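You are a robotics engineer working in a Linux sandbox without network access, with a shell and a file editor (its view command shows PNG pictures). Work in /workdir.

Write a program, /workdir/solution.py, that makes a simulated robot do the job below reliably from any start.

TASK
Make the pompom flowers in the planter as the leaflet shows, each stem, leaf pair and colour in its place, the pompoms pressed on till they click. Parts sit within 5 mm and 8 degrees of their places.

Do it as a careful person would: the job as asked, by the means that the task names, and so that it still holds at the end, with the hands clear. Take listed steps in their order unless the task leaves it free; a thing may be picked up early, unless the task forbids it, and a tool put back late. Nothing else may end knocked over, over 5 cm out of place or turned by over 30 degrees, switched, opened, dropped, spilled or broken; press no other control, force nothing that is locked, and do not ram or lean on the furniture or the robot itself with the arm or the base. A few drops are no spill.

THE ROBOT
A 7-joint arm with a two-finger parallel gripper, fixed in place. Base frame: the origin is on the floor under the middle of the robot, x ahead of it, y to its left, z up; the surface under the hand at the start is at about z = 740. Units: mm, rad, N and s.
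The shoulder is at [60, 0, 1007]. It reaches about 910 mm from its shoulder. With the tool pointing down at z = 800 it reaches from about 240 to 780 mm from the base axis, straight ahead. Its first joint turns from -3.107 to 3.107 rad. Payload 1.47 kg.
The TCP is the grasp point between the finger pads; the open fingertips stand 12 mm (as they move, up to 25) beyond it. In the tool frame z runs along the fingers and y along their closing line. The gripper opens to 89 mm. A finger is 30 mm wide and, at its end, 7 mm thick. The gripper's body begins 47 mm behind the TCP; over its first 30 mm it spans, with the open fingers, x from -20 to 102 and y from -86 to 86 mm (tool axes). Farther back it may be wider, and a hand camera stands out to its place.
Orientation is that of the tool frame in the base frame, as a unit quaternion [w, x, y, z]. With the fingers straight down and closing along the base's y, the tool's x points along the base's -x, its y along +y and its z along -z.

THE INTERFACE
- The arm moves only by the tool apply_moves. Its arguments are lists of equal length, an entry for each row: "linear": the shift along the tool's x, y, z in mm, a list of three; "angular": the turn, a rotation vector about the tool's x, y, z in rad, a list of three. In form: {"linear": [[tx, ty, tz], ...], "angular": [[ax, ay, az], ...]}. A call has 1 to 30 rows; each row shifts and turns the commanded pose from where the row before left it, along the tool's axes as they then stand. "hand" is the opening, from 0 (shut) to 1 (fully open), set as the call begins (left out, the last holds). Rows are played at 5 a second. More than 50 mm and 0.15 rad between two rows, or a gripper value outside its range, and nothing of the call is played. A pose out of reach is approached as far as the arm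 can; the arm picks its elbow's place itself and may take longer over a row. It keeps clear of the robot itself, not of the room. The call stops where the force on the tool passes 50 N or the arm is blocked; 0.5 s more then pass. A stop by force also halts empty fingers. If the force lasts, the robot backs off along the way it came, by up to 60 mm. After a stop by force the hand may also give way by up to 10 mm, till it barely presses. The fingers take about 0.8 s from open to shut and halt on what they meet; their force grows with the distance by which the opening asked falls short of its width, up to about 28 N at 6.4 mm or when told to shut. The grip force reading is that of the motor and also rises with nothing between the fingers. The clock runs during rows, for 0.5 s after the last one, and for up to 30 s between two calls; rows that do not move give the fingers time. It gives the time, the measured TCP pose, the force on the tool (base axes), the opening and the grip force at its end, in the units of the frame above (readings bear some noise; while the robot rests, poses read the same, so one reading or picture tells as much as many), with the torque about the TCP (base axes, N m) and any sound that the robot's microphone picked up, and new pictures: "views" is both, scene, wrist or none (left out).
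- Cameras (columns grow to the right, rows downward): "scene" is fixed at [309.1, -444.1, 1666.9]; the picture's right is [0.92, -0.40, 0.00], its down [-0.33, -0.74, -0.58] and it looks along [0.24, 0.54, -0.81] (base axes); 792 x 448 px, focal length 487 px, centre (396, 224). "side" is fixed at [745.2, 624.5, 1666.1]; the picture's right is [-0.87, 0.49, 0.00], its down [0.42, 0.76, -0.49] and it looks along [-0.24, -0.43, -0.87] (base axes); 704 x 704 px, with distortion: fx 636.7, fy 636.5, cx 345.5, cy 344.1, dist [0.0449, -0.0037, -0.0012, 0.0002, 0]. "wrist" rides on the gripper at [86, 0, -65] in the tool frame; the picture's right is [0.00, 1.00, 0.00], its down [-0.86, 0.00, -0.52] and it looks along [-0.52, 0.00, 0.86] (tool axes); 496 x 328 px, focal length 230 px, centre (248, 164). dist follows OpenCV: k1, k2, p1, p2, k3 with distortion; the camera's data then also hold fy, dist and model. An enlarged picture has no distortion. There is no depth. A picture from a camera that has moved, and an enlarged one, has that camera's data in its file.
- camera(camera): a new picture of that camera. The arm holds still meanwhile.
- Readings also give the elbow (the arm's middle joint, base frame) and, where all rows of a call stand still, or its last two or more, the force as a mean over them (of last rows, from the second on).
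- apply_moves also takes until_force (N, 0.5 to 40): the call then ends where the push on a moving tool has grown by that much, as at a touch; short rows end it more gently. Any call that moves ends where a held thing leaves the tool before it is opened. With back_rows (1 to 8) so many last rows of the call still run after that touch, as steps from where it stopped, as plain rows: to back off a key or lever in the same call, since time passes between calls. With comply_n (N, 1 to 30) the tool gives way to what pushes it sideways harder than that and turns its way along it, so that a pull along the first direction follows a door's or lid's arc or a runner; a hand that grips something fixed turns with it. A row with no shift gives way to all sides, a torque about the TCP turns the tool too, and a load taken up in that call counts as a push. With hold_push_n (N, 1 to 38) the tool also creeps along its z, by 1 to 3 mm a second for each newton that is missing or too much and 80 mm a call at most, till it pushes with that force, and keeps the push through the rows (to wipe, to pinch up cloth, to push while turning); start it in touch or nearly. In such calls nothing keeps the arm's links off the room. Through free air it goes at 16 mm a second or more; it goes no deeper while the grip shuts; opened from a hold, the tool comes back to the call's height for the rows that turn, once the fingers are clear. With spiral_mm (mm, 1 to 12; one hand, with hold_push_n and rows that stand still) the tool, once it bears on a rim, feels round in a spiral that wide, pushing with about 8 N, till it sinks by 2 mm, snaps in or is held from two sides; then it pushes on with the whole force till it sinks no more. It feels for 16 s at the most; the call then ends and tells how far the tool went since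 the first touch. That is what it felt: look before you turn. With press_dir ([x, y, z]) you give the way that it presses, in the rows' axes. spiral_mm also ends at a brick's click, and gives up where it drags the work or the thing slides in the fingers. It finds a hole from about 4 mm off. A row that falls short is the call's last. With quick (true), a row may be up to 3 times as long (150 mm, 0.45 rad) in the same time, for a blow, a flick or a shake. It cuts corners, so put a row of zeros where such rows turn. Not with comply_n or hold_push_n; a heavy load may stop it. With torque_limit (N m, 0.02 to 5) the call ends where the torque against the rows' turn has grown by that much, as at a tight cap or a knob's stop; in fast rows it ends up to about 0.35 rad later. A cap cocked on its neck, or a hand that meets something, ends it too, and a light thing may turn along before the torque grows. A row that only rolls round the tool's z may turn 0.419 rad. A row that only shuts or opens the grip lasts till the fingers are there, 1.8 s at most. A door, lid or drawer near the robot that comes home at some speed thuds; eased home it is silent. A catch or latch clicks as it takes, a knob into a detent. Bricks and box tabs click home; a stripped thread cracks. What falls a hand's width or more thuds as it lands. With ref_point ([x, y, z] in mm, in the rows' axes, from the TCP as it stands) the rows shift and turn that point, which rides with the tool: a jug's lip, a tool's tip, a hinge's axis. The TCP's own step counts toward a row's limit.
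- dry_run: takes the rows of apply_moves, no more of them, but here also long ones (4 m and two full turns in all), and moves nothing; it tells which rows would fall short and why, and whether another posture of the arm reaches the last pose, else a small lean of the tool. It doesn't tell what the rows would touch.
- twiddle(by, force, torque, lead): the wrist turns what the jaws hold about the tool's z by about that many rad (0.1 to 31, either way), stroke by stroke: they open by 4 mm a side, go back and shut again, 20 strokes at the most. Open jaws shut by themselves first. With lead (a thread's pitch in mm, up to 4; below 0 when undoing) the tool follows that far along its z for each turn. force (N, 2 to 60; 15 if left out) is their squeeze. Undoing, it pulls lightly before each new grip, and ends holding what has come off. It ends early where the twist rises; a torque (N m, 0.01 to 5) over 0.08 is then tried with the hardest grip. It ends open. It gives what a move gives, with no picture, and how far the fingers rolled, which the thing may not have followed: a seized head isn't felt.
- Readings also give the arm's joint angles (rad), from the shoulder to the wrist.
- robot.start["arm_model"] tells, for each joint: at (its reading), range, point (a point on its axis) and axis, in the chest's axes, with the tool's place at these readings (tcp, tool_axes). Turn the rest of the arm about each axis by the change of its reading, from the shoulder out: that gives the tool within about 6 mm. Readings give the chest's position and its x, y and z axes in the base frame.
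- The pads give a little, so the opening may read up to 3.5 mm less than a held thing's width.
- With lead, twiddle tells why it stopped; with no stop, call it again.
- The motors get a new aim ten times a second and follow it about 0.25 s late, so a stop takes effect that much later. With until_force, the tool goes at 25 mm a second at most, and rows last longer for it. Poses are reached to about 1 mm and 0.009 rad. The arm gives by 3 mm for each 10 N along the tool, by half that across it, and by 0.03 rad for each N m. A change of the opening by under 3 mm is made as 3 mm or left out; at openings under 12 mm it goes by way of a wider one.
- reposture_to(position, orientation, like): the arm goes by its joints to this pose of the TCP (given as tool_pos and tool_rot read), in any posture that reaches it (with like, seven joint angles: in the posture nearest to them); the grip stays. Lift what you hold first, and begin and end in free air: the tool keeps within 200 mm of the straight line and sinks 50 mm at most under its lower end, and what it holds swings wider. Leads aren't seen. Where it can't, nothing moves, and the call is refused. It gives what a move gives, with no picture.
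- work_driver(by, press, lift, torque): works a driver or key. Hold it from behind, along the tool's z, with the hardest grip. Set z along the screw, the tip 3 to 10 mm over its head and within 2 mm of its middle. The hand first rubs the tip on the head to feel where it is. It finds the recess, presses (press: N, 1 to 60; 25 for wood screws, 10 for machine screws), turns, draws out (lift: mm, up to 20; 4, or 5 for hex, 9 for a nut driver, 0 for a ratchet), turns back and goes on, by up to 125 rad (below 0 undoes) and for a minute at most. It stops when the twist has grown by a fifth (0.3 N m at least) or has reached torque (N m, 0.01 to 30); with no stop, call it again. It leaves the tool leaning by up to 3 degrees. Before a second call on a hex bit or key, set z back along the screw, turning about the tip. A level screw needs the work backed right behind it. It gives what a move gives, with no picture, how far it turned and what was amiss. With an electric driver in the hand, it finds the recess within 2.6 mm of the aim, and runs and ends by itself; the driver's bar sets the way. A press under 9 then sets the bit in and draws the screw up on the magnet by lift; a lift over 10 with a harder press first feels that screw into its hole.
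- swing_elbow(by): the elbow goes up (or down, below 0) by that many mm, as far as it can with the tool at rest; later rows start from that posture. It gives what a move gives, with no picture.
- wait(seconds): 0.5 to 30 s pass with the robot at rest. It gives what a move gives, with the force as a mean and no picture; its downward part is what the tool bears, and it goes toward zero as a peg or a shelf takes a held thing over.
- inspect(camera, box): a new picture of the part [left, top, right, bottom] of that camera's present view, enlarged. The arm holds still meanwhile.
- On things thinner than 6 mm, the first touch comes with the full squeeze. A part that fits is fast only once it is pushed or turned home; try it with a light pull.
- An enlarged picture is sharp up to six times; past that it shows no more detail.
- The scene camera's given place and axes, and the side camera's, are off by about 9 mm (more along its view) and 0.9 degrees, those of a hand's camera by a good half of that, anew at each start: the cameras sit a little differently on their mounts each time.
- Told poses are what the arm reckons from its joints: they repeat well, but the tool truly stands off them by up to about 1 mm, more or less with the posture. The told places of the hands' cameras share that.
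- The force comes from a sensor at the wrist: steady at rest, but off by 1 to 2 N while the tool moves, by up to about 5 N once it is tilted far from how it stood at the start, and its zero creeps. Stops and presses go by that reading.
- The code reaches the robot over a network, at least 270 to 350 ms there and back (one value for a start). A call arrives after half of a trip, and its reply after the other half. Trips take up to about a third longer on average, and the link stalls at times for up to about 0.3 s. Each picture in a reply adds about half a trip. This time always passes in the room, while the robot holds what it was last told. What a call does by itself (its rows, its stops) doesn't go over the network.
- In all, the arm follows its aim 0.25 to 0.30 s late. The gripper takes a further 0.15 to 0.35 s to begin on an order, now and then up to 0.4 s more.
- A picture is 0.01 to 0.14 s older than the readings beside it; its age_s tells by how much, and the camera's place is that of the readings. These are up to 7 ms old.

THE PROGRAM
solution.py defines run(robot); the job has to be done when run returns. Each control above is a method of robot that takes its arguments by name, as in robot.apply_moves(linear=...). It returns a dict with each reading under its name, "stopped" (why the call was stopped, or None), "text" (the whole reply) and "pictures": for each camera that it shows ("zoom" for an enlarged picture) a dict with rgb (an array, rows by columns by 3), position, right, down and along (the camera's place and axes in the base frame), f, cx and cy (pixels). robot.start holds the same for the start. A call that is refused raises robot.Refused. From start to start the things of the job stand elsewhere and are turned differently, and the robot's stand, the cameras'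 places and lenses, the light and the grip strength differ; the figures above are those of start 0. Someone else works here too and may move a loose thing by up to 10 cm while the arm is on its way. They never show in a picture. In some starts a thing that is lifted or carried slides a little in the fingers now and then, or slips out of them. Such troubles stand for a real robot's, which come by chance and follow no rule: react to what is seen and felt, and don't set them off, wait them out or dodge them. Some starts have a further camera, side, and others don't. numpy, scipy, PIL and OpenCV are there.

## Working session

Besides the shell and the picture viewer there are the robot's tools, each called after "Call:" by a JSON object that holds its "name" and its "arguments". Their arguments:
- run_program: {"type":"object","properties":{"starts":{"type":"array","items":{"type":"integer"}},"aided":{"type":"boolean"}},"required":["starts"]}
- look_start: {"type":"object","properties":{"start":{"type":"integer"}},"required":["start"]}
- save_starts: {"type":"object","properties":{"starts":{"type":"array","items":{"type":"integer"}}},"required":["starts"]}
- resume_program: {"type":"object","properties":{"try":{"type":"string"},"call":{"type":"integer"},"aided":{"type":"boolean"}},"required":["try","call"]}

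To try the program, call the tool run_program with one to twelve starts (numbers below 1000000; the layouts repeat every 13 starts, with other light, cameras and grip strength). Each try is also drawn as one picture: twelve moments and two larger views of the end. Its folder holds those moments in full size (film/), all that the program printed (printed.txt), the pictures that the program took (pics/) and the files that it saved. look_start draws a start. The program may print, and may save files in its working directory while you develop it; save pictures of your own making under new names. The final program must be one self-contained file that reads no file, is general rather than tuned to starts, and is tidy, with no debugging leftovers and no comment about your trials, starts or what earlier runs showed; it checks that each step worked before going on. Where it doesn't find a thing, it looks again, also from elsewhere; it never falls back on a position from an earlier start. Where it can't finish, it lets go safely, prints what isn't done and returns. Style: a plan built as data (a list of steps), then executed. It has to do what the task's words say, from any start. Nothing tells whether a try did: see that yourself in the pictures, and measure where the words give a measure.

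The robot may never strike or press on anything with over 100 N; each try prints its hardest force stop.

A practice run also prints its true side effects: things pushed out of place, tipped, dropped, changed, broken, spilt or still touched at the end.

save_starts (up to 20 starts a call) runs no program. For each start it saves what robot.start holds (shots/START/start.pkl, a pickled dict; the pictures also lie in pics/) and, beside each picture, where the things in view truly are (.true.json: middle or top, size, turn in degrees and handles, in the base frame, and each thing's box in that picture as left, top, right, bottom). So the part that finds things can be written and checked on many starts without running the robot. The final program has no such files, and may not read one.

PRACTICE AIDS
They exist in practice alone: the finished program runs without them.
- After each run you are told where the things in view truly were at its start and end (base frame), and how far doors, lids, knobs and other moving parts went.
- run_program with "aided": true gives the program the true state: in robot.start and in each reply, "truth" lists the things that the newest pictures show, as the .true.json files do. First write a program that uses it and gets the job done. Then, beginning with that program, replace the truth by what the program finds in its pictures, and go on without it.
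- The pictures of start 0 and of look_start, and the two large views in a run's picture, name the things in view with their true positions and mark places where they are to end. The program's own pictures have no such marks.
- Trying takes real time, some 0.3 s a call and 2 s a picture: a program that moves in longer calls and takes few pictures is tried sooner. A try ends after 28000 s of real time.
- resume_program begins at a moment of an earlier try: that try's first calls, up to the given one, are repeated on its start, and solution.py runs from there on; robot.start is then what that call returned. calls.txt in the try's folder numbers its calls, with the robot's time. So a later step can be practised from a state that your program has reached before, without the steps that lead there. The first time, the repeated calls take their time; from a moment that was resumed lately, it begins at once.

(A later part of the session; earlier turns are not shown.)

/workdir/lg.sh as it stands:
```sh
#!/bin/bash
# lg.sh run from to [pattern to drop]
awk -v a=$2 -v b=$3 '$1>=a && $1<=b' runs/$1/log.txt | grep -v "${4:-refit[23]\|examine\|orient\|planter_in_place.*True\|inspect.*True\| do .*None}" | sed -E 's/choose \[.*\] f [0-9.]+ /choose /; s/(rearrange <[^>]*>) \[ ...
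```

Call:
{"name": "run_program", "arguments": {"starts": [130,131,132,133,134,135,136,137,138,139], "aided": true}}

```text
start 130: the program ran to its end; ended at 3444 s after 1594 calls; force stops 0; side effects: none; picture: runs/026_start130/film.png
truly, at the start (base frame, mm): wooden planter middle [526.0, 86.0, 765.0], turned 122.0 degrees; medium stem middle [562.0, 318.0, 807.0], turned -94.0 degrees; leaf pair middle [743.0, 449.0, 756.0], turned 7.0 degrees; long stem middle [729.0, 307.0, 823.0], turned -94.0 degrees; leaf pair middle [692.0, 344.0, 756.0], turned -2.0 degrees; short stem middle [674.0, 310.0, 790.0], turned -94.0 degrees; long stem middle [506.0, 322.0, 823.0], turned -94.0 degrees; leaf pair middle [665.0, 450.0, 756.0], turned -125.0 degrees; medium stem middle [618.0, 314.0, 807.0], turned -94.0 degrees; leaf pair middle [532.0, 475.0, 756.0], turned 65.0 degrees; pompom head middle [628.0, -302.0, 766.0], turned -179.0 degrees; pompom head middle [493.0, -206.0, 766.0], turned -6.0 degrees; pompom head middle [570.0, -257.0, 766.0], turned 18.0 degrees; pompom head middle [663.0, -205.0, 766.0], turned 95.0 degrees; pompom head middle [707.0, -302.0, 766.0], turned -151.0 degrees; pompom board middle [575.0, -264.0, 750.0], turned -60.0 degrees
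truly, at the end (base frame, mm): wooden planter middle [477.0, 26.0, 765.0], turned 120.0 degrees; medium stem middle [415.0, 133.0, 827.0], turned -104.0 degrees; leaf pair middle [850.0, 383.0, 749.0], turned -158.0 degrees; long stem middle [508.0, -28.0, 843.0], turned -123.0 degrees; leaf pair middle [539.0, -82.0, 834.0], turned -26.0 degrees; short stem middle [477.0, 26.0, 810.0], turned 148.0 degrees; long stem middle [446.0, 80.0, 843.0], turned -124.0 degrees; leaf pair middle [446.0, 79.0, 848.0], turned 85.0 degrees; medium stem middle [539.0, -82.0, 827.0], turned -37.0 degrees; leaf pair middle [415.0, 134.0, 834.0], turned -26.0 degrees; pompom head middle [628.0, -302.0, 766.0], turned -179.0 degrees; pompom head middle [493.0, -206.0, 766.0], turned -6.0 degrees; pompom head middle [570.0, -257.0, 766.0], turned 18.0 degrees; pompom head middle [663.0, -205.0, 766.0], turned 95.0 degrees; pompom head middle [707.0, -302.0, 766.0], turned -151.0 degrees; stem board middle [621.0, 375.0, 754.0], turned -94.0 degrees
16 short stem at hole 3: the planter isn't seen
104 short stem at hole 3: stopped on the way: dropped on purpose
371 short stem at hole 3: the short stem can't be stood up
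533 medium stem at hole 1: stopped on the way: dropped on purpose
648 medium stem at hole 1: stopped on the way: dropped on purpose
798 medium stem at hole 5: the medium stem doesn't come up: stopped in row 10: the held thing left the tool; the commanded pose is now the measured one
1211 leaf pair at hole 4: stopped on the way: dropped on purpose
1347 leaf pair at hole 4: the leaf pair can't be taken where it lies
1406 leaf pair at hole 4: the leaf pair can't be taken where it lies
1468 leaf pair at hole 4: the leaf pair can't be taken where it lies
1532 leaf pair at hole 4: the leaf pair can't be taken where it lies
1594 leaf pair at hole 4: the leaf pair can't be taken where it lies
dev abort
turns 1 calls 1594 pics 616 sim 3443 real 1944 cpu 178

start 131: the program ran to its end; ended at 3479 s after 1549 calls; force stops 0; side effects: none; picture: runs/026_start131/film.png
truly, at the start (base frame, mm): wooden planter middle [573.0, -73.0, 765.0], turned 21.0 degrees; medium stem middle [566.0, 232.0, 807.0], turned -90.0 degrees; leaf pair middle [649.0, 302.0, 755.0], turned 166.0 degrees; long stem middle [734.0, 231.0, 823.0], turned -90.0 degrees; leaf pair middle [648.0, 160.0, 749.0], turned -176.0 degrees; short stem middle [678.0, 231.0, 790.0], turned -90.0 degrees; long stem middle [510.0, 232.0, 823.0], turned -90.0 degrees; leaf pair middle [584.0, 379.0, 756.0], turned 94.0 degrees; medium stem middle [622.0, 231.0, 807.0], turned -90.0 degrees; leaf pair middle [506.0, 300.0, 756.0], turned 28.0 degrees; pompom head middle [571.0, -395.0, 766.0], turned -156.0 degrees; pompom head middle [706.0, -429.0, 766.0], turned 89.0 degrees; pompom head middle [673.0, -248.0, 766.0], turned -77.0 degrees; pompom head middle [615.0, -305.0, 766.0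], turned -39.0 degrees; pompom head middle [467.0, -421.0, 766.0], turned -141.0 degrees
truly, at the end (base frame, mm): wooden planter middle [573.0, -73.0, 765.0], turned 21.0 degrees; medium stem middle [458.0, -118.0, 827.0], turned 137.0 degrees; leaf pair middle [515.0, -95.0, 847.0], turned 165.0 degrees; long stem middle [515.0, -95.0, 843.0], turned 18.0 degrees; leaf pair middle [631.0, -50.0, 847.0], turned 165.0 degrees; short stem middle [573.0, -73.0, 810.0], turned -111.0 degrees; long stem middle [631.0, -50.0, 843.0], turned -116.0 degrees; leaf pair middle [457.0, -118.0, 834.0], turned -122.0 degrees; medium stem middle [688.0, -28.0, 827.0], turned -113.0 degrees; leaf pair middle [689.0, -28.0, 834.0], turned 56.0 degrees; pompom head middle [688.0, -28.0, 895.0], turned -154.0 degrees; pompom head middle [631.0, -50.0, 928.0], turned 27.0 degrees; pompom head middle [573.0, -73.0, 862.0], turned -63.0 degrees; pompom head middle [515.0, -95.0, 928.0], turned -98.0 degrees; pompom head middle [457.0, -118.0, 895.0], turned -149.0 degrees
118 medium stem at hole 1: stopped on the way: dropped on purpose
236 medium stem at hole 5: something is in the way of the medium stem
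337 medium stem at hole 5: stopped on the way: stopped in row 14: the held thing left the tool; the commanded pose is now the measured one
430 medium stem at hole 5: the medium stem doesn't come up: stopped in row 6: the held thing left the tool; the commanded pose is now the measured one
627 long stem at hole 4: stopped on the way: dropped on purpose
814 leaf pair at hole 5: stopped on the way: dropped on purpose
1286 pink pompom at hole 2: stopped on the way: dropped on purpose
1367 pink pompom at hole 2: stopped on the way: stopped in row 8: the held thing left the tool; the commanded pose is now the measured one
1549 All five flowers are built.
turns 3 calls 1549 pics 569 sim 3479 real 1971 cpu 169

start 132: the program ran to its end; ended at 3139 s after 1349 calls; force stops 0; side effects: none; picture: runs/026_start132/film.png
truly, at the start (base frame, mm): wooden planter middle [511.0, 6.0, 765.0], turned 128.0 degrees; medium stem middle [567.0, 252.0, 807.0], turned -90.0 degrees; leaf pair middle [555.0, 385.0, 756.0], turned -142.0 degrees; long stem middle [735.0, 252.0, 823.0], turned -90.0 degrees; leaf pair middle [739.0, 413.0, 756.0], turned 168.0 degrees; short stem middle [679.0, 252.0, 790.0], turned -90.0 degrees; long stem middle [511.0, 252.0, 823.0], turned -90.0 degrees; leaf pair middle [636.0, 351.0, 756.0], turned -126.0 degrees; medium stem middle [623.0, 252.0, 807.0], turned -90.0 degrees; leaf pair middle [466.0, 425.0, 750.0], turned 146.0 degrees; pompom head middle [623.0, -245.0, 766.0], turned 110.0 degrees; pompom head middle [657.0, -350.0, 767.0], turned 68.0 degrees; pompom head middle [723.0, -207.0, 766.0], turned 170.0 degrees; pompom head middle [531.0, -198.0, 766.0], turned -178.0 degrees; pompom head middle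 [521.0, -294.0, 766.0], turned -112.0 degrees; stem board middle [623.0, 312.0, 754.0], turned -90.0 degrees
truly, at the end (base frame, mm): wooden planter middle [511.0, 6.0, 765.0], turned 128.0 degrees; medium stem middle [436.0, 104.0, 827.0], turned -95.0 degrees; leaf pair middle [436.0, 104.0, 834.0], turned 163.0 degrees; long stem middle [549.0, -43.0, 843.0], turned -55.0 degrees; leaf pair middle [474.0, 55.0, 847.0], turned -85.0 degrees; short stem middle [511.0, 6.0, 810.0], turned -84.0 degrees; long stem middle [474.0, 55.0, 843.0], turned -118.0 degrees; leaf pair middle [587.0, -92.0, 834.0], turned -18.0 degrees; medium stem middle [587.0, -92.0, 827.0], turned -164.0 degrees; leaf pair middle [549.0, -43.0, 847.0], turned -89.0 degrees; pompom head middle [436.0, 104.0, 895.0], turned -163.0 degrees; pompom head middle [474.0, 55.0, 928.0], turned 37.0 degrees; pompom head middle [511.0, 6.0, 862.0], turned 178.0 degrees; pompom head middle [550.0, -43.0, 928.0], turned -111.0 degrees; pompom head middle [587.0, -92.0, 895.0], turned 6.0 degrees
88 short stem at hole 3: stopped on the way: dropped on purpose
286 medium stem at hole 5: stopped on the way: dropped on purpose
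460 long stem at hole 4: stopped on the way: dropped on purpose
608 long stem at hole 4: the long stem can't be lined up with its place
778 leaf pair at hole 5: stopped on the way: dropped on purpose
1349 All five flowers are built.
turns 2 calls 1349 pics 477 sim 3139 real 1846 cpu 128

start 133: the program ran to its end; ended at 2536 s after 1104 calls; force stops 0; side effects: none; picture: runs/026_start133/film.png
truly, at the start (base frame, mm): wooden planter middle [568.0, 73.0, 765.0], turned -12.0 degrees; medium stem middle [550.0, 351.0, 807.0], turned -90.0 degrees; leaf pair middle [738.0, 425.0, 756.0], turned -155.0 degrees; long stem middle [718.0, 352.0, 823.0], turned -90.0 degrees; leaf pair middle [574.0, 509.0, 756.0], turned -101.0 degrees; short stem middle [662.0, 351.0, 790.0], turned -90.0 degrees; long stem middle [494.0, 351.0, 823.0], turned -90.0 degrees; leaf pair middle [601.0, 425.0, 756.0], turned 86.0 degrees; medium stem middle [606.0, 351.0, 807.0], turned -90.0 degrees; leaf pair middle [506.0, 496.0, 756.0], turned 91.0 degrees; pompom head middle [604.0, -79.0, 766.0], turned -136.0 degrees; pompom head middle [494.0, -158.0, 766.0], turned 93.0 degrees; pompom head middle [590.0, -208.0, 766.0], turned 106.0 degrees; pompom head middle [693.0, -106.0, 766.0], turned 180.0 degrees; pompom head middle [728.0, -230.0, 766.0], turned -101.0 degrees; stem board middle [605.0, 411.0, 754.0], turned -90.0 degrees
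truly, at the end (base frame, mm): wooden planter middle [568.0, 73.0, 765.0], turned -12.0 degrees; medium stem middle [447.0, 99.0, 827.0], turned -122.0 degrees; leaf pair middle [507.0, 86.0, 847.0], turned 134.0 degrees; long stem middle [629.0, 60.0, 843.0], turned -101.0 degrees; leaf pair middle [629.0, 60.0, 847.0], turned 135.0 degrees; short stem middle [568.0, 73.0, 810.0], turned -118.0 degrees; long stem middle [507.0, 86.0, 843.0], turned -125.0 degrees; leaf pair middle [447.0, 99.0, 834.0], turned -156.0 degrees; medium stem middle [689.0, 46.0, 827.0], turned -146.0 degrees; leaf pair middle [689.0, 46.0, 834.0], turned 23.0 degrees; pompom head middle [447.0, 99.0, 895.0], turned -87.0 degrees; pompom head middle [507.0, 86.0, 928.0], turned 101.0 degrees; pompom head middle [568.0, 73.0, 862.0], turned 133.0 degrees; pompom head middle [629.0, 60.0, 928.0], turned 157.0 degrees; pompom head middle [689.0, 46.0, 895.0], turned -133.0 degrees
151 medium stem at hole 5: stopped on the way: dropped on purpose
481 leaf pair at hole 5: stopped on the way: dropped on purpose
786 yellow pompom at hole 1: stopped on the way: dropped on purpose
1104 All five flowers are built.
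turns 3 calls 1104 pics 335 sim 2536 real 1487 cpu 96

start 134: the program ran to its end; ended at 4314 s after 1877 calls; force stops 0; side effects: none; picture: runs/026_start134/film.png
truly, at the start (base frame, mm): wooden planter middle [493.0, -163.0, 765.0], turned -176.0 degrees; medium stem middle [570.0, 104.0, 807.0], turned -70.0 degrees; leaf pair middle [469.0, 264.0, 749.0], turned 26.0 degrees; long stem middle [728.0, 160.0, 823.0], turned -70.0 degrees; leaf pair middle [716.0, 263.0, 756.0], turned -84.0 degrees; short stem middle [675.0, 142.0, 790.0], turned -70.0 degrees; long stem middle [517.0, 86.0, 823.0], turned -70.0 degrees; leaf pair middle [572.0, 38.0, 749.0], turned -163.0 degrees; medium stem middle [623.0, 123.0, 807.0], turned -70.0 degrees; leaf pair middle [633.0, 269.0, 756.0], turned 121.0 degrees; pompom head middle [611.0, -338.0, 766.0], turned -163.0 degrees; pompom head middle [502.0, -388.0, 766.0], turned -166.0 degrees; pompom head middle [604.0, -413.0, 766.0], turned 174.0 degrees; pompom head middle [491.0, -631.0, 761.0], turned 175.0 degrees; pompom head middle [692.0, -417.0, 766.0], turned 133.0 degrees; stem board middle [602.0, 179.0, 754.0], turned -70.0 degrees
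truly, at the end (base frame, mm): wooden planter middle [493.0, -163.0, 765.0], turned -176.0 degrees; medium stem middle [617.0, -154.0, 827.0], turned -84.0 degrees; leaf pair middle [555.0, -159.0, 847.0], turned -29.0 degrees; long stem middle [431.0, -168.0, 843.0], turned -132.0 degrees; leaf pair middle [370.0, -173.0, 834.0], turned -139.0 degrees; short stem middle [493.0, -163.0, 810.0], turned 61.0 degrees; long stem middle [555.0, -159.0, 843.0], turned -107.0 degrees; leaf pair middle [431.0, -168.0, 847.0], turned -30.0 degrees; medium stem middle [370.0, -173.0, 827.0], turned -105.0 degrees; leaf pair middle [617.0, -154.0, 834.0], turned 40.0 degrees; pompom head middle [617.0, -154.0, 895.0], turned -12.0 degrees; pompom head middle [555.0, -159.0, 928.0], turned -172.0 degrees; pompom head middle [493.0, -163.0, 862.0], turned -165.0 degrees; pompom head middle [431.0, -168.0, 928.0], turned -16.0 degrees; pompom head middle [370.0, -173.0, 895.0], turned 137.0 degrees
82 short stem at hole 3: stopped on the way: dropped on purpose
339 long stem at hole 4: stopped on the way: dropped on purpose
553 leaf pair at hole 5: row 1 steps farther than a row can; nothing moved
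662 leaf pair at hole 2: the leaf pair isn't where it was
894 blue pompom at hole 3: stopped on the way: dropped on purpose
1157 blue pompom at hole 3: the blue pompom can't be stood up
1418 blue pompom at hole 3: stopped on the way: stopped in row 5: the held thing left the tool; the commanded pose is now the measured one
1876 All five flowers are built.
turns 2 calls 1876 pics 591 sim 4314 real 2414 cpu 158

start 135: the program ran to its end; ended at 2294 s after 1003 calls; force stops 0; side effects: none; picture: runs/026_start135/film.png
truly, at the start (base frame, mm): wooden planter middle [538.0, -8.0, 765.0], turned -167.0 degrees; medium stem middle [572.0, 314.0, 807.0], turned -89.0 degrees; leaf pair middle [621.0, 489.0, 751.0], turned 105.0 degrees; long stem middle [740.0, 317.0, 823.0], turned -89.0 degrees; leaf pair middle [610.0, 401.0, 756.0], turned 45.0 degrees; short stem middle [684.0, 316.0, 790.0], turned -89.0 degrees; long stem middle [516.0, 312.0, 823.0], turned -89.0 degrees; leaf pair middle [589.0, 240.0, 749.0], turned 18.0 degrees; medium stem middle [628.0, 315.0, 807.0], turned -89.0 degrees; leaf pair middle [523.0, 453.0, 756.0], turned -92.0 degrees; pompom head middle [618.0, -307.0, 766.0], turned -147.0 degrees; pompom head middle [543.0, -194.0, 766.0], turned 8.0 degrees; pompom head middle [749.0, -167.0, 766.0], turned -95.0 degrees; pompom head middle [626.0, -205.0, 766.0], turned -127.0 degrees; pompom head middle [734.0, -268.0, 766.0], turned 37.0 degrees
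truly, at the end (base frame, mm): wooden planter middle [538.0, -8.0, 765.0], turned -167.0 degrees; medium stem middle [658.0, 20.0, 827.0], turned -121.0 degrees; leaf pair middle [477.0, -23.0, 847.0], turned 156.0 degrees; long stem middle [477.0, -22.0, 843.0], turned 98.0 degrees; leaf pair middle [658.0, 20.0, 834.0], turned -132.0 degrees; short stem middle [538.0, -8.0, 810.0], turned -119.0 degrees; long stem middle [598.0, 6.0, 843.0], turned -122.0 degrees; leaf pair middle [598.0, 6.0, 847.0], turned -21.0 degrees; medium stem middle [417.0, -36.0, 827.0], turned -167.0 degrees; leaf pair middle [417.0, -36.0, 834.0], turned 47.0 degrees; pompom head middle [658.0, 20.0, 895.0], turned -124.0 degrees; pompom head middle [598.0, 6.0, 928.0], turned 42.0 degrees; pompom head middle [538.0, -8.0, 862.0], turned -51.0 degrees; pompom head middle [477.0, -22.0, 928.0], turned -74.0 degrees; pompom head middle [417.0, -36.0, 895.0], turned 150.0 degrees
147 medium stem at hole 5: stopped on the way: dropped on purpose
388 leaf pair at hole 1: stopped on the way: dropped on purpose
1003 All five flowers are built.
turns 3 calls 1003 pics 296 sim 2294 real 1342 cpu 88

start 136: the program ran to its end; ended at 2983 s after 1247 calls; force stops 0; side effects: none; picture: runs/026_start136/film.png
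truly, at the start (base frame, mm): wooden planter middle [531.0, 50.0, 765.0], turned 54.0 degrees; medium stem middle [565.0, 291.0, 807.0], turned -86.0 degrees; leaf pair middle [580.0, 439.0, 756.0], turned 134.0 degrees; long stem middle [733.0, 303.0, 823.0], turned -86.0 degrees; leaf pair middle [493.0, 407.0, 756.0], turned 73.0 degrees; short stem middle [677.0, 299.0, 790.0], turned -86.0 degrees; long stem middle [510.0, 286.0, 823.0], turned -86.0 degrees; leaf pair middle [520.0, 321.0, 756.0], turned 7.0 degrees; medium stem middle [621.0, 295.0, 807.0], turned -86.0 degrees; leaf pair middle [736.0, 376.0, 756.0], turned 176.0 degrees; pompom head middle [592.0, -224.0, 766.0], turned -16.0 degrees; pompom head middle [708.0, -94.0, 761.0], turned 177.0 degrees; pompom head middle [656.0, -292.0, 766.0], turned -169.0 degrees; pompom head middle [731.0, -218.0, 766.0], turned -21.0 degrees; pompom head middle [513.0, -390.0, 761.0], turned 172.0 degrees; stem board middle [617.0, 355.0, 754.0], turned -86.0 degrees
truly, at the end (base frame, mm): wooden planter middle [531.0, 50.0, 765.0], turned 54.0 degrees; medium stem middle [604.0, 150.0, 827.0], turned -100.0 degrees; leaf pair middle [457.0, -50.0, 834.0], turned 89.0 degrees; long stem middle [494.0, 0.0, 843.0], turned 165.0 degrees; leaf pair middle [494.0, 0.0, 847.0], turned -161.0 degrees; short stem middle [531.0, 50.0, 810.0], turned -111.0 degrees; long stem middle [568.0, 100.0, 843.0], turned -107.0 degrees; leaf pair middle [604.0, 150.0, 834.0], turned -90.0 degrees; medium stem middle [457.0, -50.0, 827.0], turned -125.0 degrees; leaf pair middle [568.0, 100.0, 847.0], turned 17.0 degrees; pompom head middle [604.0, 150.0, 895.0], turned 28.0 degrees; pompom head middle [568.0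, 100.0, 928.0], turned 169.0 degrees; pompom head middle [531.0, 50.0, 862.0], turned 153.0 degrees; pompom head middle [494.0, 0.0, 928.0], turned -32.0 degrees; pompom head middle [457.0, -50.0, 895.0], turned -141.0 degrees
210 long stem at hole 4: stopped on the way: dropped on purpose
546 leaf pair at hole 5: stopped on the way: dropped on purpose
768 blue pompom at hole 3: stopped on the way: dropped on purpose
1247 All five flowers are built.
turns 1 calls 1247 pics 407 sim 2983 real 1700 cpu 112

start 137: the program ran to its end; ended at 3307 s after 1448 calls; force stops 0; side effects: none; picture: runs/026_start137/film.png
truly, at the start (base frame, mm): wooden planter middle [497.0, 33.0, 765.0], turned 173.0 degrees; medium stem middle [556.0, 306.0, 807.0], turned -80.0 degrees; leaf pair middle [543.0, 359.0, 756.0], turned -10.0 degrees; long stem middle [721.0, 337.0, 823.0], turned -80.0 degrees; leaf pair middle [612.0, 442.0, 756.0], turned -126.0 degrees; short stem middle [666.0, 327.0, 790.0], turned -80.0 degrees; long stem middle [501.0, 296.0, 823.0], turned -80.0 degrees; leaf pair middle [499.0, 451.0, 756.0], turned -89.0 degrees; medium stem middle [611.0, 317.0, 807.0], turned -80.0 degrees; leaf pair middle [673.0, 271.0, 750.0], turned 35.0 degrees; pompom head middle [749.0, -201.0, 766.0], turned 98.0 degrees; pompom head middle [488.0, -299.0, 766.0], turned 143.0 degrees; pompom head middle [778.0, -55.0, 761.0], turned 108.0 degrees; pompom head middle [609.0, -246.0, 766.0], turned 148.0 degrees; pompom head middle [627.0, -449.0, 761.0], turned 145.0 degrees; pompom board middle [616.0, -240.0, 750.0], turned -90.0 degrees
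truly, at the end (base frame, mm): wooden planter middle [497.0, 33.0, 765.0], turned 173.0 degrees; medium stem middle [374.0, 48.0, 827.0], turned -95.0 degrees; leaf pair middle [620.0, 17.0, 834.0], turned -151.0 degrees; long stem middle [436.0, 40.0, 843.0], turned -110.0 degrees; leaf pair middle [559.0, 25.0, 847.0], turned -42.0 degrees; short stem middle [497.0, 33.0, 810.0], turned -126.0 degrees; long stem middle [559.0, 25.0, 843.0], turned -97.0 degrees; leaf pair middle [374.0, 48.0, 834.0], turned -151.0 degrees; medium stem middle [620.0, 17.0, 827.0], turned 40.0 degrees; leaf pair middle [436.0, 41.0, 848.0], turned 138.0 degrees; pompom head middle [374.0, 48.0, 895.0], turned 80.0 degrees; pompom head middle [436.0, 40.0, 928.0], turned 166.0 degrees; pompom head middle [497.0, 33.0, 862.0], turned -172.0 degrees; pompom head middle [559.0, 25.0, 928.0], turned -162.0 degrees; pompom head middle [620.0, 17.0, 895.0], turned 154.0 degrees; loom leaflet middle [884.0, 49.0, 1583.0], turned -90.0 degrees
148 medium stem at hole 5: stopped on the way: dropped on purpose
265 medium stem at hole 5: the medium stem isn't where it was
428 long stem at hole 2: stopped on the way: dropped on purpose
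599 leaf pair at hole 1: stopped on the way: dropped on purpose
1033 blue pompom at hole 3: stopped on the way: stopped in row 1: the held thing left the tool; the commanded pose is now the measured one
1448 All five flowers are built.
turns 3 calls 1448 pics 475 sim 3307 real 1918 cpu 137

start 138: the program ran to its end; ended at 5584 s after 2484 calls; force stops 0; side effects: none; picture: runs/026_start138/film.png
truly, at the start (base frame, mm): wooden planter middle [552.0, 70.0, 765.0], turned -56.0 degrees; medium stem middle [548.0, 301.0, 807.0], turned -87.0 degrees; leaf pair middle [703.0, 463.0, 756.0], turned -123.0 degrees; long stem middle [716.0, 308.0, 823.0], turned -87.0 degrees; leaf pair middle [623.0, 435.0, 756.0], turned 15.0 degrees; short stem middle [660.0, 306.0, 790.0], turned -87.0 degrees; long stem middle [493.0, 298.0, 823.0], turned -87.0 degrees; leaf pair middle [582.0, 370.0, 756.0], turned 122.0 degrees; medium stem middle [604.0, 303.0, 807.0], turned -87.0 degrees; leaf pair middle [516.0, 433.0, 756.0], turned 94.0 degrees; pompom head middle [730.0, -73.0, 761.0], turned -166.0 degrees; pompom head middle [603.0, -271.0, 766.0], turned 142.0 degrees; pompom head middle [542.0, -106.0, 761.0], turned -135.0 degrees; pompom head middle [374.0, -349.0, 761.0], turned 157.0 degrees; pompom head middle [555.0, -463.0, 761.0], turned 112.0 degrees
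truly, at the end (base frame, mm): wooden planter middle [552.0, 70.0, 765.0], turned -56.0 degrees; medium stem middle [483.0, 173.0, 827.0], turned -99.0 degrees; leaf pair middle [586.0, 18.0, 847.0], turned 90.0 degrees; long stem middle [586.0, 18.0, 843.0], turned -123.0 degrees; leaf pair middle [517.0, 121.0, 847.0], turned 90.0 degrees; short stem middle [552.0, 70.0, 810.0], turned 175.0 degrees; long stem middle [517.0, 121.0, 843.0], turned -124.0 degrees; leaf pair middle [483.0, 173.0, 834.0], turned -21.0 degrees; medium stem middle [621.0, -33.0, 827.0], turned 106.0 degrees; leaf pair middle [621.0, -33.0, 834.0], turned -18.0 degrees; pompom head middle [483.0, 173.0, 895.0], turned -1.0 degrees; pompom head middle [603.0, -271.0, 766.0], turned 142.0 degrees; pompom head middle [552.0, 70.0, 862.0], turned 60.0 degrees; pompom head middle [374.0, -349.0, 761.0], turned 157.0 degrees; pompom head middle [229.0, 477.0, 761.0], turned -62.0 degrees; stem board middle [602.0, 362.0, 754.0], turned -88.0 degrees
103 short stem at hole 3: stopped on the way: dropped on purpose
268 short stem at hole 3: the short stem doesn't come up: stopped in row 10: the held thing left the tool; the commanded pose is now the measured one
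433 medium stem at hole 5: stopped on the way: dropped on purpose
911 blue pompom at hole 3: stopped on the way: dropped on purpose
1310 yellow pompom at hole 1: the yellow pompom can't be stood up
1577 yellow pompom at hole 1: the yellow pompom can't be stood up
1842 yellow pompom at hole 1: the yellow pompom can't be stood up
2012 yellow pompom at hole 1: the yellow pompom doesn't come up: stopped in row 11: the held thing left the tool; the commanded pose is now the measured one
2161 yellow pompom at hole 1: the yellow pompom doesn't go on
2360 orange pompom at hole 5: the orange pompom doesn't go on
2484 orange pompom at hole 5: stopped on the way: stopped in row 7: the held thing left the tool; the commanded pose is now the measured one
dev abort
turns 5 calls 2484 pics 769 sim 5584 real 3115 cpu 216

start 139: the program ran to its end; ended at 4203 s after 2137 calls; force stops 0; side effects: flowers head2 is still touched; picture: runs/026_start139/film.png
truly, at the start (base frame, mm): wooden planter middle [536.0, -3.0, 765.0], turned 152.0 degrees; medium stem middle [554.0, 206.0, 807.0], turned -87.0 degrees; leaf pair middle [557.0, 127.0, 749.0], turned -172.0 degrees; long stem middle [722.0, 216.0, 823.0], turned -87.0 degrees; leaf pair middle [640.0, 387.0, 752.0], turned -69.0 degrees; short stem middle [666.0, 213.0, 790.0], turned -87.0 degrees; long stem middle [498.0, 203.0, 823.0], turned -87.0 degrees; leaf pair middle [532.0, 369.0, 756.0], turned 95.0 degrees; medium stem middle [610.0, 210.0, 807.0], turned -87.0 degrees; leaf pair middle [732.0, 346.0, 756.0], turned -153.0 degrees; pompom head middle [517.0, -338.0, 766.0], turned -41.0 degrees; pompom head middle [574.0, -169.0, 761.0], turned 172.0 degrees; pompom head middle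 [632.0, -402.0, 766.0], turned -24.0 degrees; pompom head middle [791.0, -343.0, 760.0], turned -18.0 degrees; pompom head middle [501.0, -437.0, 766.0], turned 135.0 degrees; stem board middle [606.0, 270.0, 754.0], turned -87.0 degrees
truly, at the end (base frame, mm): wooden planter middle [536.0, -3.0, 765.0], turned 152.0 degrees; medium stem middle [646.0, -61.0, 827.0], turned 109.0 degrees; leaf pair middle [427.0, 55.0, 834.0], turned -174.0 degrees; long stem middle [591.0, -32.0, 843.0], turned -98.0 degrees; leaf pair middle [591.0, -32.0, 847.0], turned 116.0 degrees; short stem middle [536.0, -3.0, 810.0], turned -101.0 degrees; long stem middle [482.0, 26.0, 843.0], turned -72.0 degrees; leaf pair middle [646.0, -61.0, 834.0], turned 7.0 degrees; medium stem middle [427.0, 55.0, 827.0], turned -96.0 degrees; leaf pair middle [481.0, 26.0, 847.0], turned 119.0 degrees; pompom head middle [517.0, -338.0, 766.0], turned -41.0 degrees; pompom head middle [574.0, -169.0, 761.0], turned 172.0 degrees; pompom head middle [156.0, -105.0, 760.0], turned 105.0 degrees; pompom head middle [791.0, -343.0, 760.0], turned -18.0 degrees; pompom head middle [501.0, -437.0, 766.0], turned 135.0 degrees; flower leaflet middle [882.0, -9.0, 873.0], turned -91.0 degrees
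131 medium stem at hole 1: stopped on the way: dropped on purpose
339 long stem at hole 2: stopped on the way: dropped on purpose
604 leaf pair at hole 5: stopped on the way: dropped on purpose
869 blue pompom at hole 3: stopped on the way: dropped on purpose
1070 blue pompom at hole 3: no blue pompom is found
1243 blue pompom at hole 3: no blue pompom is found
1421 blue pompom at hole 3: no blue pompom is found
1599 blue pompom at hole 3: no blue pompom is found
1773 blue pompom at hole 3: no blue pompom is found
1957 blue pompom at hole 3: no blue pompom is found
2131 blue pompom at hole 3: no blue pompom is found
2137 Not done: blue pompom at hole 3, yellow pompom at hole 1, orange pompom at hole 5, pink pompom at hole 2, red pompom at hole 4
dev abort
turns 3 calls 2137 pics 1139 sim 4203 real 2773 cpu 254
```

```bash
cd /workdir && W=230 ./lg.sh 026_start138 1040 1600 'refit\|examine\|planter_in_place.*True\|inspect\|choose\|touch\|orient\|rearrange\|lay_down' | head -60
```

```text
1052 2357 locate blue pompom -> <blue pompom [324.5 396.1 759.3] tilt 0.0 err[ 0.5 -0.9 -0.7] tilt 0> (from 1033, cpu 1.4)
1065 2388 take <blue pompom [324.5 396.1 759.3] tilt 0.0 err[ 0.5 -0.9 -50.7] tilt 0> <grip w40 o58 cost 0.7 at [-0. 0. 26.8] axis [ 0. 0. -100.]> -> None (from 1052)
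1070 2399 aim blue pompom@0 V1070 -> [[551.4 67.9 855.3] [-0. 0. 1.]] (from 1070)
1074 2408 ! [551.2 67.6 869.2] F [-0.5, 0.7, -0.2] op 40.7 touch: snap
1074 2408 lower [551.4 67.9 855.3] [-0. 0. 1.] 13.70 -> [12.84 True] (from 1070)
1085 2432 check_row -> None (from 1078, cpu 1.0)
1085 2432 == advance yellow pompom@-2 
1092 2448 locate yellow pompom -> <yellow pompom [728.8 -75. 760.9] tilt 147.7 err[-1.2 -2. -0.1] tilt 147> (from 1085)
1105 2482 take <yellow pompom [728.8 -75. 760.9] tilt 147.7 err[ 0.8 -1. -50.1] tilt 146> <grip w40 o58 cost 0.6 at [10. -0. -6.5] axis [-50. 0. 87.]> -> None (from 1092)
1109 2520 ! [325.2 390.5 769.7] F [-0.5, 1.0, -0.4] op 40.3 touch
1119 2539 locate yellow pompom -> <yellow pompom [325.7 395.6 758.9] tilt 179.7 err[ 0.7 -1.4 -1.1] tilt 180> (from 1112)
1133 2571 take <yellow pompom [325.7 395.6 758.9] tilt 179.7 err[ 1.7 -0.4 -51.1] tilt 180> <grip w40 o58 cost 0.0 at [ 0. 0. -13.2] axis [ -0. 0. 100.]> -> None (from 1119)
1135 2579 ! [325.2 395.7 766.3] F [-0.4, 0.9, -0.2] op 41.0 touch
1144 2596 locate yellow pompom -> <yellow pompom [325.6 395.1 759.1] tilt 178.4 err[ 0.6 -1.9 -0.9] tilt 180> (from 1138)
1158 2631 take <yellow pompom [325.6 395.1 759.1] tilt 178.4 err[ 0.6 -1.9 -50.9] tilt 180> <grip w40 o58 cost 0.1 at [ -0. -0. -13.2] axis [ -0. -0. 100.]> -> None (from 1144)
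1161 2642 ! [325.2 396.3 766.3] F [-0.5, 0.7, -0.5] op 40.3 touch
1170 2660 locate yellow pompom -> <yellow pompom [325.2 396.1 758.8] tilt 178.9 err[ 0.2 -0.9 -1.2] tilt 180> (from 1164)
1183 2692 take <yellow pompom [325.2 396.1 758.8] tilt 178.9 err[ -0.8 -0.9 -52.2] tilt 179> <grip w40 o58 cost 0.2 at [ -0. 0. -13.2] axis [ -0. -0. 100.]> -> None (from 1170)
1185 2699 ! [325.3 395.3 765.1] F [-0.4, 0.8, -0.5] op 41.0 touch
1194 2716 locate yellow pompom -> <yellow pompom [324.9 395.7 758.7] tilt 179.0 err[ 0.9 -1.3 -1.3] tilt 180> (from 1188)
1207 2748 take <yellow pompom [324.9 395.7 758.7] tilt 179.0 err[ -0.1 -0.3 -51.3] tilt 180> <grip w40 o58 cost 0.2 at [ -0. 0. -13.2] axis [ -0. -0. 100.]> -> None (from 1194)
1209 2756 ! [324.7 394.5 765.7] F [-0.4, 1.0, -0.3] op 40.7 touch
1218 2773 locate yellow pompom -> <yellow pompom [325.1 395. 758.8] tilt 179.0 err[ 1.1 -1. -1.2] tilt 180> (from 1212)
1232 2808 take <yellow pompom [325.1 395. 758.8] tilt 179.0 err[ 0.1 -1. -51.2] tilt 180> <grip w40 o58 cost 0.1 at [ -0. -0. -13.2] axis [ -0. -0. 100.]> -> None (from 1218)
1235 2818 ! [324. 394.9 765.3] F [-0.3, 0.9, -0.3] op 41.0 touch
1244 2835 locate yellow pompom -> <yellow pompom [325. 395. 760.1] tilt 179.0 err[ 1. -1. 0.1] tilt 180> (from 1238)
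1257 2864 take <yellow pompom [325. 395. 760.1] tilt 179.0 err[ 2. -1. -50.9] tilt 180> <grip w40 o58 cost 0.0 at [ 0. 0. -13.2] axis [ -0. 0. 100.]> -> None (from 1244)
1259 2871 ! [326.3 395.3 767.1] F [-0.1, 0.8, -0.4] op 40.3 touch
1268 2887 locate yellow pompom -> <yellow pompom [326.5 394.7 759.9] tilt 179.0 err[ 1.5 -1.3 -0.1] tilt 180> (from 1262)
1281 2915 take <yellow pompom [326.5 394.7 759.9] tilt 179.0 err[ 1.5 -1.3 -50.1] tilt 180> <grip w40 o58 cost 0.0 at [ 0. 0. -13.2] axis [ -0. 0. 100.]> -> None (from 1268)
1283 2922 ! [325.7 394.8 766.5] F [-0.3, 0.9, -0.5] op 40.3 touch
1292 2939 locate yellow pompom -> <yellow pompom [325.9 394.3 759.1] tilt 179.0 err[ 0.9 -1.7 -0.9] tilt 180> (from 1286)
1305 2971 take <yellow pompom [325.9 394.3 759.1] tilt 179.0 err[ -0.1 -0.7 -50.9] tilt 180> <grip w40 o58 cost 0.0 at [ -0. 0. -13.2] axis [ -0. -0. 100.]> -> None (from 1292)
1307 2978 ! [325.4 395.1 766.6] F [-0.6, 1.1, -0.3] op 40.3 touch
1310 2984 PRINT yellow pompom at hole 1: the yellow pompom can't be stood up
1316 2997 free -> None (from 1310)
1350 3052 check_row -> None (from 1344, cpu 3.6)
1356 3068 survey -> None (from 1316, cpu 8.1)
1356 3068 == advance yellow pompom@-2 
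1362 3080 locate yellow pompom -> <yellow pompom [325.8 395.1 759.5] tilt 178.9 err[ 0.8 -1.9 -0.5] tilt 180> (from 1356)
1375 3110 take <yellow pompom [325.8 395.1 759.5] tilt 178.9 err[ 0.8 -0.9 -50.5] tilt 180> <grip w40 o58 cost 0.0 at [ 0. 0. -13.2] axis [ -0. 0. 100.]> -> None (from 1362)
1377 3118 ! [335. 349.9 766. ] F [-0.6, 0.9, -0.4] op 40.0 touch
1386 3135 locate yellow pompom -> <yellow pompom [334.9 349.3 759.9] tilt 179.1 err[ 0.9 -1.7 -0.1] tilt 180> (from 1380)
1399 3165 take <yellow pompom [334.9 349.3 759.9] tilt 179.1 err[ -0.1 -0.7 -50.1] tilt 180> <grip w40 o58 cost 0.0 at [ 0. 0. -13.2] axis [ -0. 0. 100.]> -> None (from 1386)
1401 3172 ! [335. 350.2 767.3] F [-0.5, 0.8, -0.2] op 40.7 touch
1410 3189 locate yellow pompom -> <yellow pompom [335.5 350.2 759.9] tilt 179.1 err[ 0.5 -0.8 -0.1] tilt 180> (from 1404)
1424 3220 take <yellow pompom [335.5 350.2 759.9] tilt 179.1 err[ 0.5 -0.8 -50.1] tilt 180> <grip w40 o58 cost 0.0 at [ 0. 0. -13.2] axis [ -0. 0. 100.]> -> None (from 1410)
1426 3227 ! [335.4 350.6 766.8] F [-0.5, 1.2, -0.5] op 40.7 touch
1435 3244 locate yellow pompom -> <yellow pompom [336. 350.4 760.2] tilt 178.9 err[ 1. -0.6 0.2] tilt 180> (from 1429)
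1449 3275 take <yellow pompom [336. 350.4 760.2] tilt 178.9 err[ 1. -0.6 -49.8] tilt 180> <grip w40 o58 cost 0.0 at [ 0. 0. -13.2] axis [ -0. 0. 100.]> -> None (from 1435)
1451 3282 ! [335.1 350.3 766.7] F [-0.5, 0.4, -0.7] op 40.7 touch
1460 3299 locate yellow pompom -> <yellow pompom [335.5 350.6 759.9] tilt 179.1 err[ 0.5 -1.4 -0.1] tilt 180> (from 1454)
1473 3329 take <yellow pompom [335.5 350.6 759.9] tilt 179.1 err[ -0.5 -0.4 -51.1] tilt 179> <grip w40 o58 cost 0.0 at [ 0. 0. -13.2] axis [ -0. 0. 100.]> -> None (from 1460)
1475 3336 ! [335.2 349.4 765.9] F [-0.2, 1.2, -0.7] op 40.0 touch
1484 3353 locate yellow pompom -> <yellow pompom [335.6 349.6 759.7] tilt 179.2 err[ 0.6 -1.4 -0.3] tilt 180> (from 1478)
1498 3384 take <yellow pompom [335.6 349.6 759.7] tilt 179.2 err[ 0.6 -1.4 -49.3] tilt 180> <grip w40 o58 cost 0.0 at [ 0. 0. -13.2] axis [ -0. 0. 100.]> -> None (from 1484)
1500 3391 ! [335.5 349.7 767.1] F [-0.4, 0.7, -0.4] op 41.0 touch
1509 3408 locate yellow pompom -> <yellow pompom [335.9 349.7 759.7] tilt 179.3 err[ 0.9 -1.3 -0.3] tilt 180> (from 1503)
1522 3437 take <yellow pompom [335.9 349.7 759.7] tilt 179.3 err[ 0.9 -0.3 -50.3] tilt 179> <grip w40 o58 cost 0.0 at [ 0. 0. -13.2] axis [ -0. 0. 100.]> -> None (from 1509)
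1524 3444 ! [335.5 349.7 767.1] F [-0.4, 1.3, -0.7] op 40.3 touch
```

```bash
cd /workdir && W=230 ./lg.sh 026_start138 1985 2484 'refit[23]\|examine\|planter_in_place.*True\|inspect\|choose\|touch\|rearrange\|lay_down' | head -90
```

```text
1987 4458 take <yellow pompom [329.6 390.5 759. ] tilt 178.7 err[ 0.6 -1.5 -51. ] tilt 180> <grip w40 o58 cost 0.1 at [ -0. -0. -13.2] axis [ -0. -0. 100.]> -> None (from 1973)
1990 4469 ! [330.9 390.4 766.6] F [0.1, 1.0, -0.7] op 41.0 touch
1999 4486 orient <yellow pompom [331.6 390.8 759.4] tilt 179.1 err[ 0.6 -1.2 -0.6] tilt 180> [V1995 V1997 V1999] -> None (from 1999)
1999 4486 locate yellow pompom -> <yellow pompom [331.6 390.8 759.4] tilt 179.1 err[ 0.6 -1.2 -0.6] tilt 180> (from 1993)
2004 4502 refit1 share 0.98 len 140 q 0.86 moved [-0.2 -0.2 0. ] turned [ 0. 0. -0.] <yellow pompom [331.4 390.6 759.4] tilt 179.1 err[ 0.4 -1.4 -0.6] tilt 180>
2006 4507 refit1 share 1.00 len 142 q 0.88 moved [-0.7 -0.7 0. ] turned [0. 0. 0.] <yellow pompom [330.7 389.9 759.4] tilt 179.1 err[-0.3 -2.1 -0.6] tilt 180>
2012 4518 ! [331.3 390.7 816.7] F [0.2, 1.1, -1.2] op 29.5 stopped in row 11: the held thing left the tool; the commanded pose is now the measured one
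2012 4518 take <yellow pompom [331.6 390.8 759.4] tilt 179.1 err[-37.4 -33.2 -1.6] tilt 26> <grip w40 o58 cost 0.0 at [ -0. 0. -13.2] axis [ -0. 0. 100.]> RAISED Trouble("the yellow pompom doesn't come up: stopped in row 11: the h
2012 4518 PRINT yellow pompom at hole 1: the yellow pompom doesn't come up: stopped in row 11: the held thing left the tool; the commanded pose is now the measured one
2018 4532 free -> None (from 2012)
2052 4588 check_row -> None (from 2046, cpu 2.3)
2058 4602 survey -> None (from 2018, cpu 7.0)
2058 4602 == advance yellow pompom@-2 
2082 4694 orient <yellow pompom [375.8 417.3 760.2] tilt 0.0 err[ 0.8 -1.7 -0.8] tilt 33> [V2060 V2062 V2064] -> None (from 2064)
2082 4694 locate yellow pompom -> <yellow pompom [375.8 417.3 760.2] tilt 0.0 err[ 0.8 -1.7 -0.8] tilt 33> (from 2058, cpu 1.2)
2087 4707 refit1 share 1.00 len 135 q 0.91 moved [-0.5 0.1 0. ] turned [-0. -0. 0.] <yellow pompom [375.3 417.4 760.2] tilt 0.0 err[ 0.3 -1.6 -0.8] tilt 33>
2089 4712 refit1 share 1.00 len 142 q 0.90 moved [-0.5 -0.7 0. ] turned [ 0. -0. 0.] <yellow pompom [374.8 416.7 760.2] tilt 0.0 err[-0.2 -2.3 -0.8] tilt 33>
2095 4724 take <yellow pompom [375.8 417.3 760.2] tilt 0.0 err[ -0.2 -1.7 -49.8] tilt 33> <grip w40 o58 cost 0.7 at [-0. 0. 26.8] axis [ 0. 0. -100.]> -> None (from 2082)
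2099 4730 refit1 share 1.00 len 92 q 0.86 moved [-0.1 -0.1 0.2] turned [ 0. -0. -0.] <yellow pompom [483.1 171.6 948.6] tilt 0.2 err[ 0.1 -1.4 0.6] tilt 32>
2099 4730 refit1 share 0.98 len 76 q 0.93 moved [-0.1 -0.2 -0. ] turned [0.2 0. 0. ] <medium stem [482.9 171. 827.1] tilt 0.2 err[-0.1 -2. 0.1] tilt 0>
2099 4730 aim yellow pompom@-2 V2099 -> [[482.9 170.8 888.3] [ 0. -0. 1.]] (from 2099)
2103 4736 ! [483.3 170.9 916.2] F [0.2, 1.0, -0.3] op 42.1 touch
2104 4738 ! [483.8 171.7 915.5] F [0.3, 1.2, -0.4] op 41.8 touch
2104 4738 lower [482.9 170.8 888.3] [ 0. -0. 1.] 13.70 -> [-0.15 True] (from 2099)
2107 4742 refit1 share 1.00 len 90 q 0.88 moved [ 0.3 -0.3 1. ] turned [ 0. -0. -0.] <yellow pompom [483.7 171.1 949.2] tilt 0.2 err[-0.3 -1.9 0.2] tilt 31>
2107 4742 refit1 share 0.98 len 74 q 0.93 moved [-0.1 -0.2 -0. ] turned [0.2 0.2 0. ] <medium stem [482.9 171. 827.1] tilt 0.2 err[-0.1 -2. 0.1] tilt 0>
2107 4742 aim yellow pompom@-2 V2107 -> [[483.1 170.8 888.3] [ 0. -0. 1.]] (from 2107)
2111 4749 ! [483.8 172.3 915.6] F [0.1, 0.9, -0.9] op 41.8 touch
2112 4751 ! [483.8 171.7 913.7] F [0.3, 1.0, -1.1] op 40.0 touch
2112 4751 lower [483.1 170.8 888.3] [ 0. -0. 1.] 13.70 -> [1.33 True] (from 2107)
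2115 4755 refit1 share 1.00 len 82 q 0.82 moved [-0.1 -0.2 2.3] turned [ 0. -0. -0.] <yellow pompom [482.9 171.2 951.2] tilt 0.1 err[-0.1 -1.8 0.2] tilt 27>
2115 4755 refit1 share 0.94 len 75 q 0.92 moved [-0.2 -0.4 -0. ] turned [ 0.2 -0. 0. ] <medium stem [482.8 170.8 827.1] tilt 0.2 err[-0.2 -2.2 0.1] tilt 0>
2115 4755 aim yellow pompom@-2 V2115 -> [[482.8 170.6 888.3] [-0. -0. 1.]] (from 2115)
2119 4761 ! [484.1 172.8 912.2] F [0.6, 1.1, -0.3] op 40.0 touch
2120 4763 ! [484.6 173.3 912.3] F [0.4, 0.9, -0.3] op 40.0 touch
2120 4763 lower [483.7 171.9 888.3] [-0. -0. 1.] 13.70 -> [-0.41 True] (from 2115)
2123 4767 refit1 share 1.00 len 82 q 0.88 moved [-0.1 -0.1 1.3] turned [ 0. -0. -0.] <yellow pompom [482.8 170.8 948.6] tilt 0.2 err[-0.2 -2.2 -0.4] tilt 27>
2123 4767 refit1 share 0.96 len 74 q 0.92 moved [-0.3 -0.5 -0. ] turned [0.4 0. 0. ] <medium stem [482.7 170.8 827.1] tilt 0.4 err[-0.3 -2.2 0.1] tilt 0>
2123 4767 aim yellow pompom@-2 V2123 -> [[482.7 170.4 888.3] [ 0. -0. 1.]] (from 2123)
2127 4773 ! [482.1 170.1 912.6] F [0.2, 1.3, -0.9] op 40.0 touch
2128 4775 ! [482.7 171. 912.6] F [0.1, 1.3, -0.4] op 40.0 touch
2128 4775 lower [481.7 169.1 888.3] [ 0. -0. 1.] 13.70 -> [-1.09 True] (from 2123)
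2131 4779 refit1 share 1.00 len 82 q 0.89 moved [-0.1 -0.1 1.2] turned [ 0. -0. -0.] <yellow pompom [483.1 170.8 948.1] tilt 0.2 err[ 0.1 -2.2 0.1] tilt 27>
2131 4779 refit1 share 0.94 len 75 q 0.90 moved [-0.2 -0.4 -0. ] turned [ 0.3 -0. 0. ] <medium stem [482.8 170.8 827.1] tilt 0.3 err[-0.2 -2.2 0.1] tilt 0>
2131 4779 aim yellow pompom@-2 V2131 -> [[482.7 170.6 888.3] [-0. -0. 1.]] (from 2131)
2135 4786 ! [484.8 170.9 912.3] F [0.4, 0.9, -0.9] op 40.0 touch
2136 4788 ! [485. 170.9 912.2] F [0.2, 1.0, -0.3] op 40.0 touch
2136 4788 lower [484. 169.6 888.3] [-0. -0. 1.] 13.70 -> [-0.31 True] (from 2131)
2139 4792 refit1 share 1.00 len 82 q 0.86 moved [-0.1 -0.1 1.7] turned [ 0. -0. -0.] <yellow pompom [482.9 171.6 949.2] tilt 0.2 err[-0.1 -2.4 0.2] tilt 29>
2139 4792 refit1 share 0.92 len 76 q 0.91 moved [-0.1 -0.4 -0. ] turned [ 0.2 -0. 0. ] <medium stem [482.9 170.8 827.1] tilt 0.2 err[-0.1 -2.2 0.1] tilt 0>
2139 4792 aim yellow pompom@-2 V2139 -> [[482.9 170.6 888.3] [-0. -0. 1.]] (from 2139)
2143 4798 ! [482.4 173.1 911.2] F [0.3, 1.2, -0.9] op 39.6 touch
2144 4800 ! [482.8 173.4 911.2] F [0.2, 0.6, -0.8] op 39.6 touch
2144 4800 lower [481.6 171.5 888.3] [-0. -0. 1.] 13.70 -> [-0.23 True] (from 2139)
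2147 4804 refit1 share 0.97 len 82 q 0.83 moved [-0.1 -0. 0.9] turned [ 0. -0. -0.] <yellow pompom [483.1 171.2 948.6] tilt 0.0 err[ 0.1 -2.8 -0.4] tilt 29>
2147 4804 refit1 share 0.94 len 78 q 0.91 moved [-0.1 -0.5 -0. ] turned [ 0.2 -0.1 0. ] <medium stem [482.9 170.8 827.1] tilt 0.2 err[-0.1 -2.2 0.1] tilt 0>
2147 4804 aim yellow pompom@-2 V2147 -> [[482.7 170.5 888.3] [-0. -0. 1.]] (from 2147)
2151 4811 ! [485.7 174.7 911.1] F [-0.3, 1.1, -0.6] op 39.6 touch
2152 4812 ! [486.1 174.8 910.9] F [0.3, 1.0, -0.3] op 39.6 touch
2152 4812 lower [484.6 173.1 888.3] [-0. -0. 1.] 13.70 -> [-0.06 True] (from 2147)
2155 4816 refit1 share 1.00 len 80 q 0.89 moved [ 0.2 -0.2 0.5] turned [ 0. -0. -0.] <yellow pompom [482.6 170.9 947.8] tilt 0.5 err[-0.4 -3.1 -0.2] tilt 30>
2155 4816 refit1 share 0.96 len 76 q 0.92 moved [ 0.1 -0.6 -0. ] turned [0.2 0. 0. ] <medium stem [483.1 170.7 827.1] tilt 0.2 err[ 0.1 -1.3 0.1] tilt 0>
2155 4816 aim yellow pompom@-2 V2155 -> [[483.1 170.4 888.3] [ 0. -0. 1.]] (from 2155)
2159 4823 ! [481.9 169.5 911.2] F [0.2, 1.1, -0.9] op 39.6 touch
2160 4825 ! [482.2 170.2 911.5] F [0.0, 1.3, 0.3] op 39.6 touch
2160 4825 lower [481.2 167.9 888.3] [ 0. -0. 1.] 13.70 -> [-0.60 True] (from 2155)
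2161 4827 PRINT yellow pompom at hole 1: the yellow pompom doesn't go on
2165 4848 ! [328.6 308.2 768.2] F [-0.4, 1.5, -0.5] op 39.6 touch
2171 4863 free -> None (from 2161)
2206 4921 check_row -> None (from 2200, cpu 3.9)
2212 4936 survey -> None (from 2171, cpu 8.6)
2212 4936 == advance yellow pompom@-2 
2231 5004 orient <yellow pompom [330.5 303. 759.8] tilt 0.0 err[ 0.5 -1. -0.2] tilt 0> [V2214 V2216 V2218] -> None (from 2218)
2231 5004 locate yellow pompom -> <yellow pompom [330.5 303. 759.8] tilt 0.0 err[ 0.5 -1. -0.2] tilt 0> (from 2212, cpu 1.0)
2236 5019 refit1 share 1.00 len 138 q 0.86 moved [-0.4 -0.2 0. ] turned [-0. 0. 0.] <yellow pompom [330.2 302.8 759.9] tilt 0.0 err[ 0.2 -1.2 -0.1] tilt 0>
2238 5024 refit1 share 1.00 len 142 q 0.89 moved [-0.2 -0.1 0. ] turned [-0. 0. 0.] <yellow pompom [330. 302.7 759.9] tilt 0.0 err[ 0. -1.3 -0.1] tilt 0>
2244 5035 take <yellow pompom [330.5 303. 759.8] tilt 0.0 err[ 1.5 -1. -50.2] tilt 0> <grip w40 o58 cost 0.7 at [-0. 0. 26.8] axis [ 0. -0. -100.]> -> None (from 2231)
2248 5041 refit1 share 1.00 len 92 q 0.82 moved [ 0. -0.1 0.6] turned [ 0. -0. -0.] <yellow pompom [483.1 171.3 948.4] tilt 0.1 err[ 0.1 -1.7 0.4] tilt 0>
2248 5041 refit1 share 0.96 len 74 q 0.91 moved [-0. -0.5 -0. ] turned [0.3 0.1 0. ] <medium stem [483. 170.8 827.1] tilt 0.3 err[-0. -1.2 0.1] tilt 0>
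2248 5041 aim yellow pompom@-2 V2248 -> [[483.1 170.5 888.3] [ 0. -0. 1.]] (from 2248)
2252 5049 ! [483.7 170.9 903.4] F [0.1, 1.0, -0.4] op 41.0 touch
2252 5049 lower [483.1 170.5 888.3] [ 0. -0. 1.] 13.70 -> [11.51 True] (from 2248)
2256 5055 refit1 share 1.00 len 142 q 0.93 moved [-0.1 -1. 1.3] turned [0. 0. 0.] <yellow pompom [482.9 170.3 895.9] tilt 0.0 err[-0.1 -2.7 -1.1] tilt 0>
2256 5055 == advance yellow pompom@-2 
2263 5068 ! [484.7 170.4 939.9] F [0.0, 1.0, -0.3] op 0.0 touch: snap
2265 5071 refit1 share 1.00 len 142 q 0.94 moved [-0.2 -0.5 0.5] turned [ 0. -0. 0.] <yellow pompom [482.8 170.7 895.1] tilt 0.0 err[-0.2 -2.3 0.1] tilt 0>
2265 5071 press yellow pompom@-2 -> None (from 2256)
2265 5071 == advance orange pompom@2 
2281 5130 orient <orange pompom [ 553.2 -464.2 761.1] tilt 0.0 err[-1.8 -1.2 0.1] tilt 59> [V2267 V2269 V2271] -> None (from 2271)
2281 5130 locate orange pompom -> <orange pompom [ 553.2 -464.2 761.1] tilt 0.0 err[-1.8 -1.2 0.1] tilt 59> (from 2265, cpu 1.0)
```

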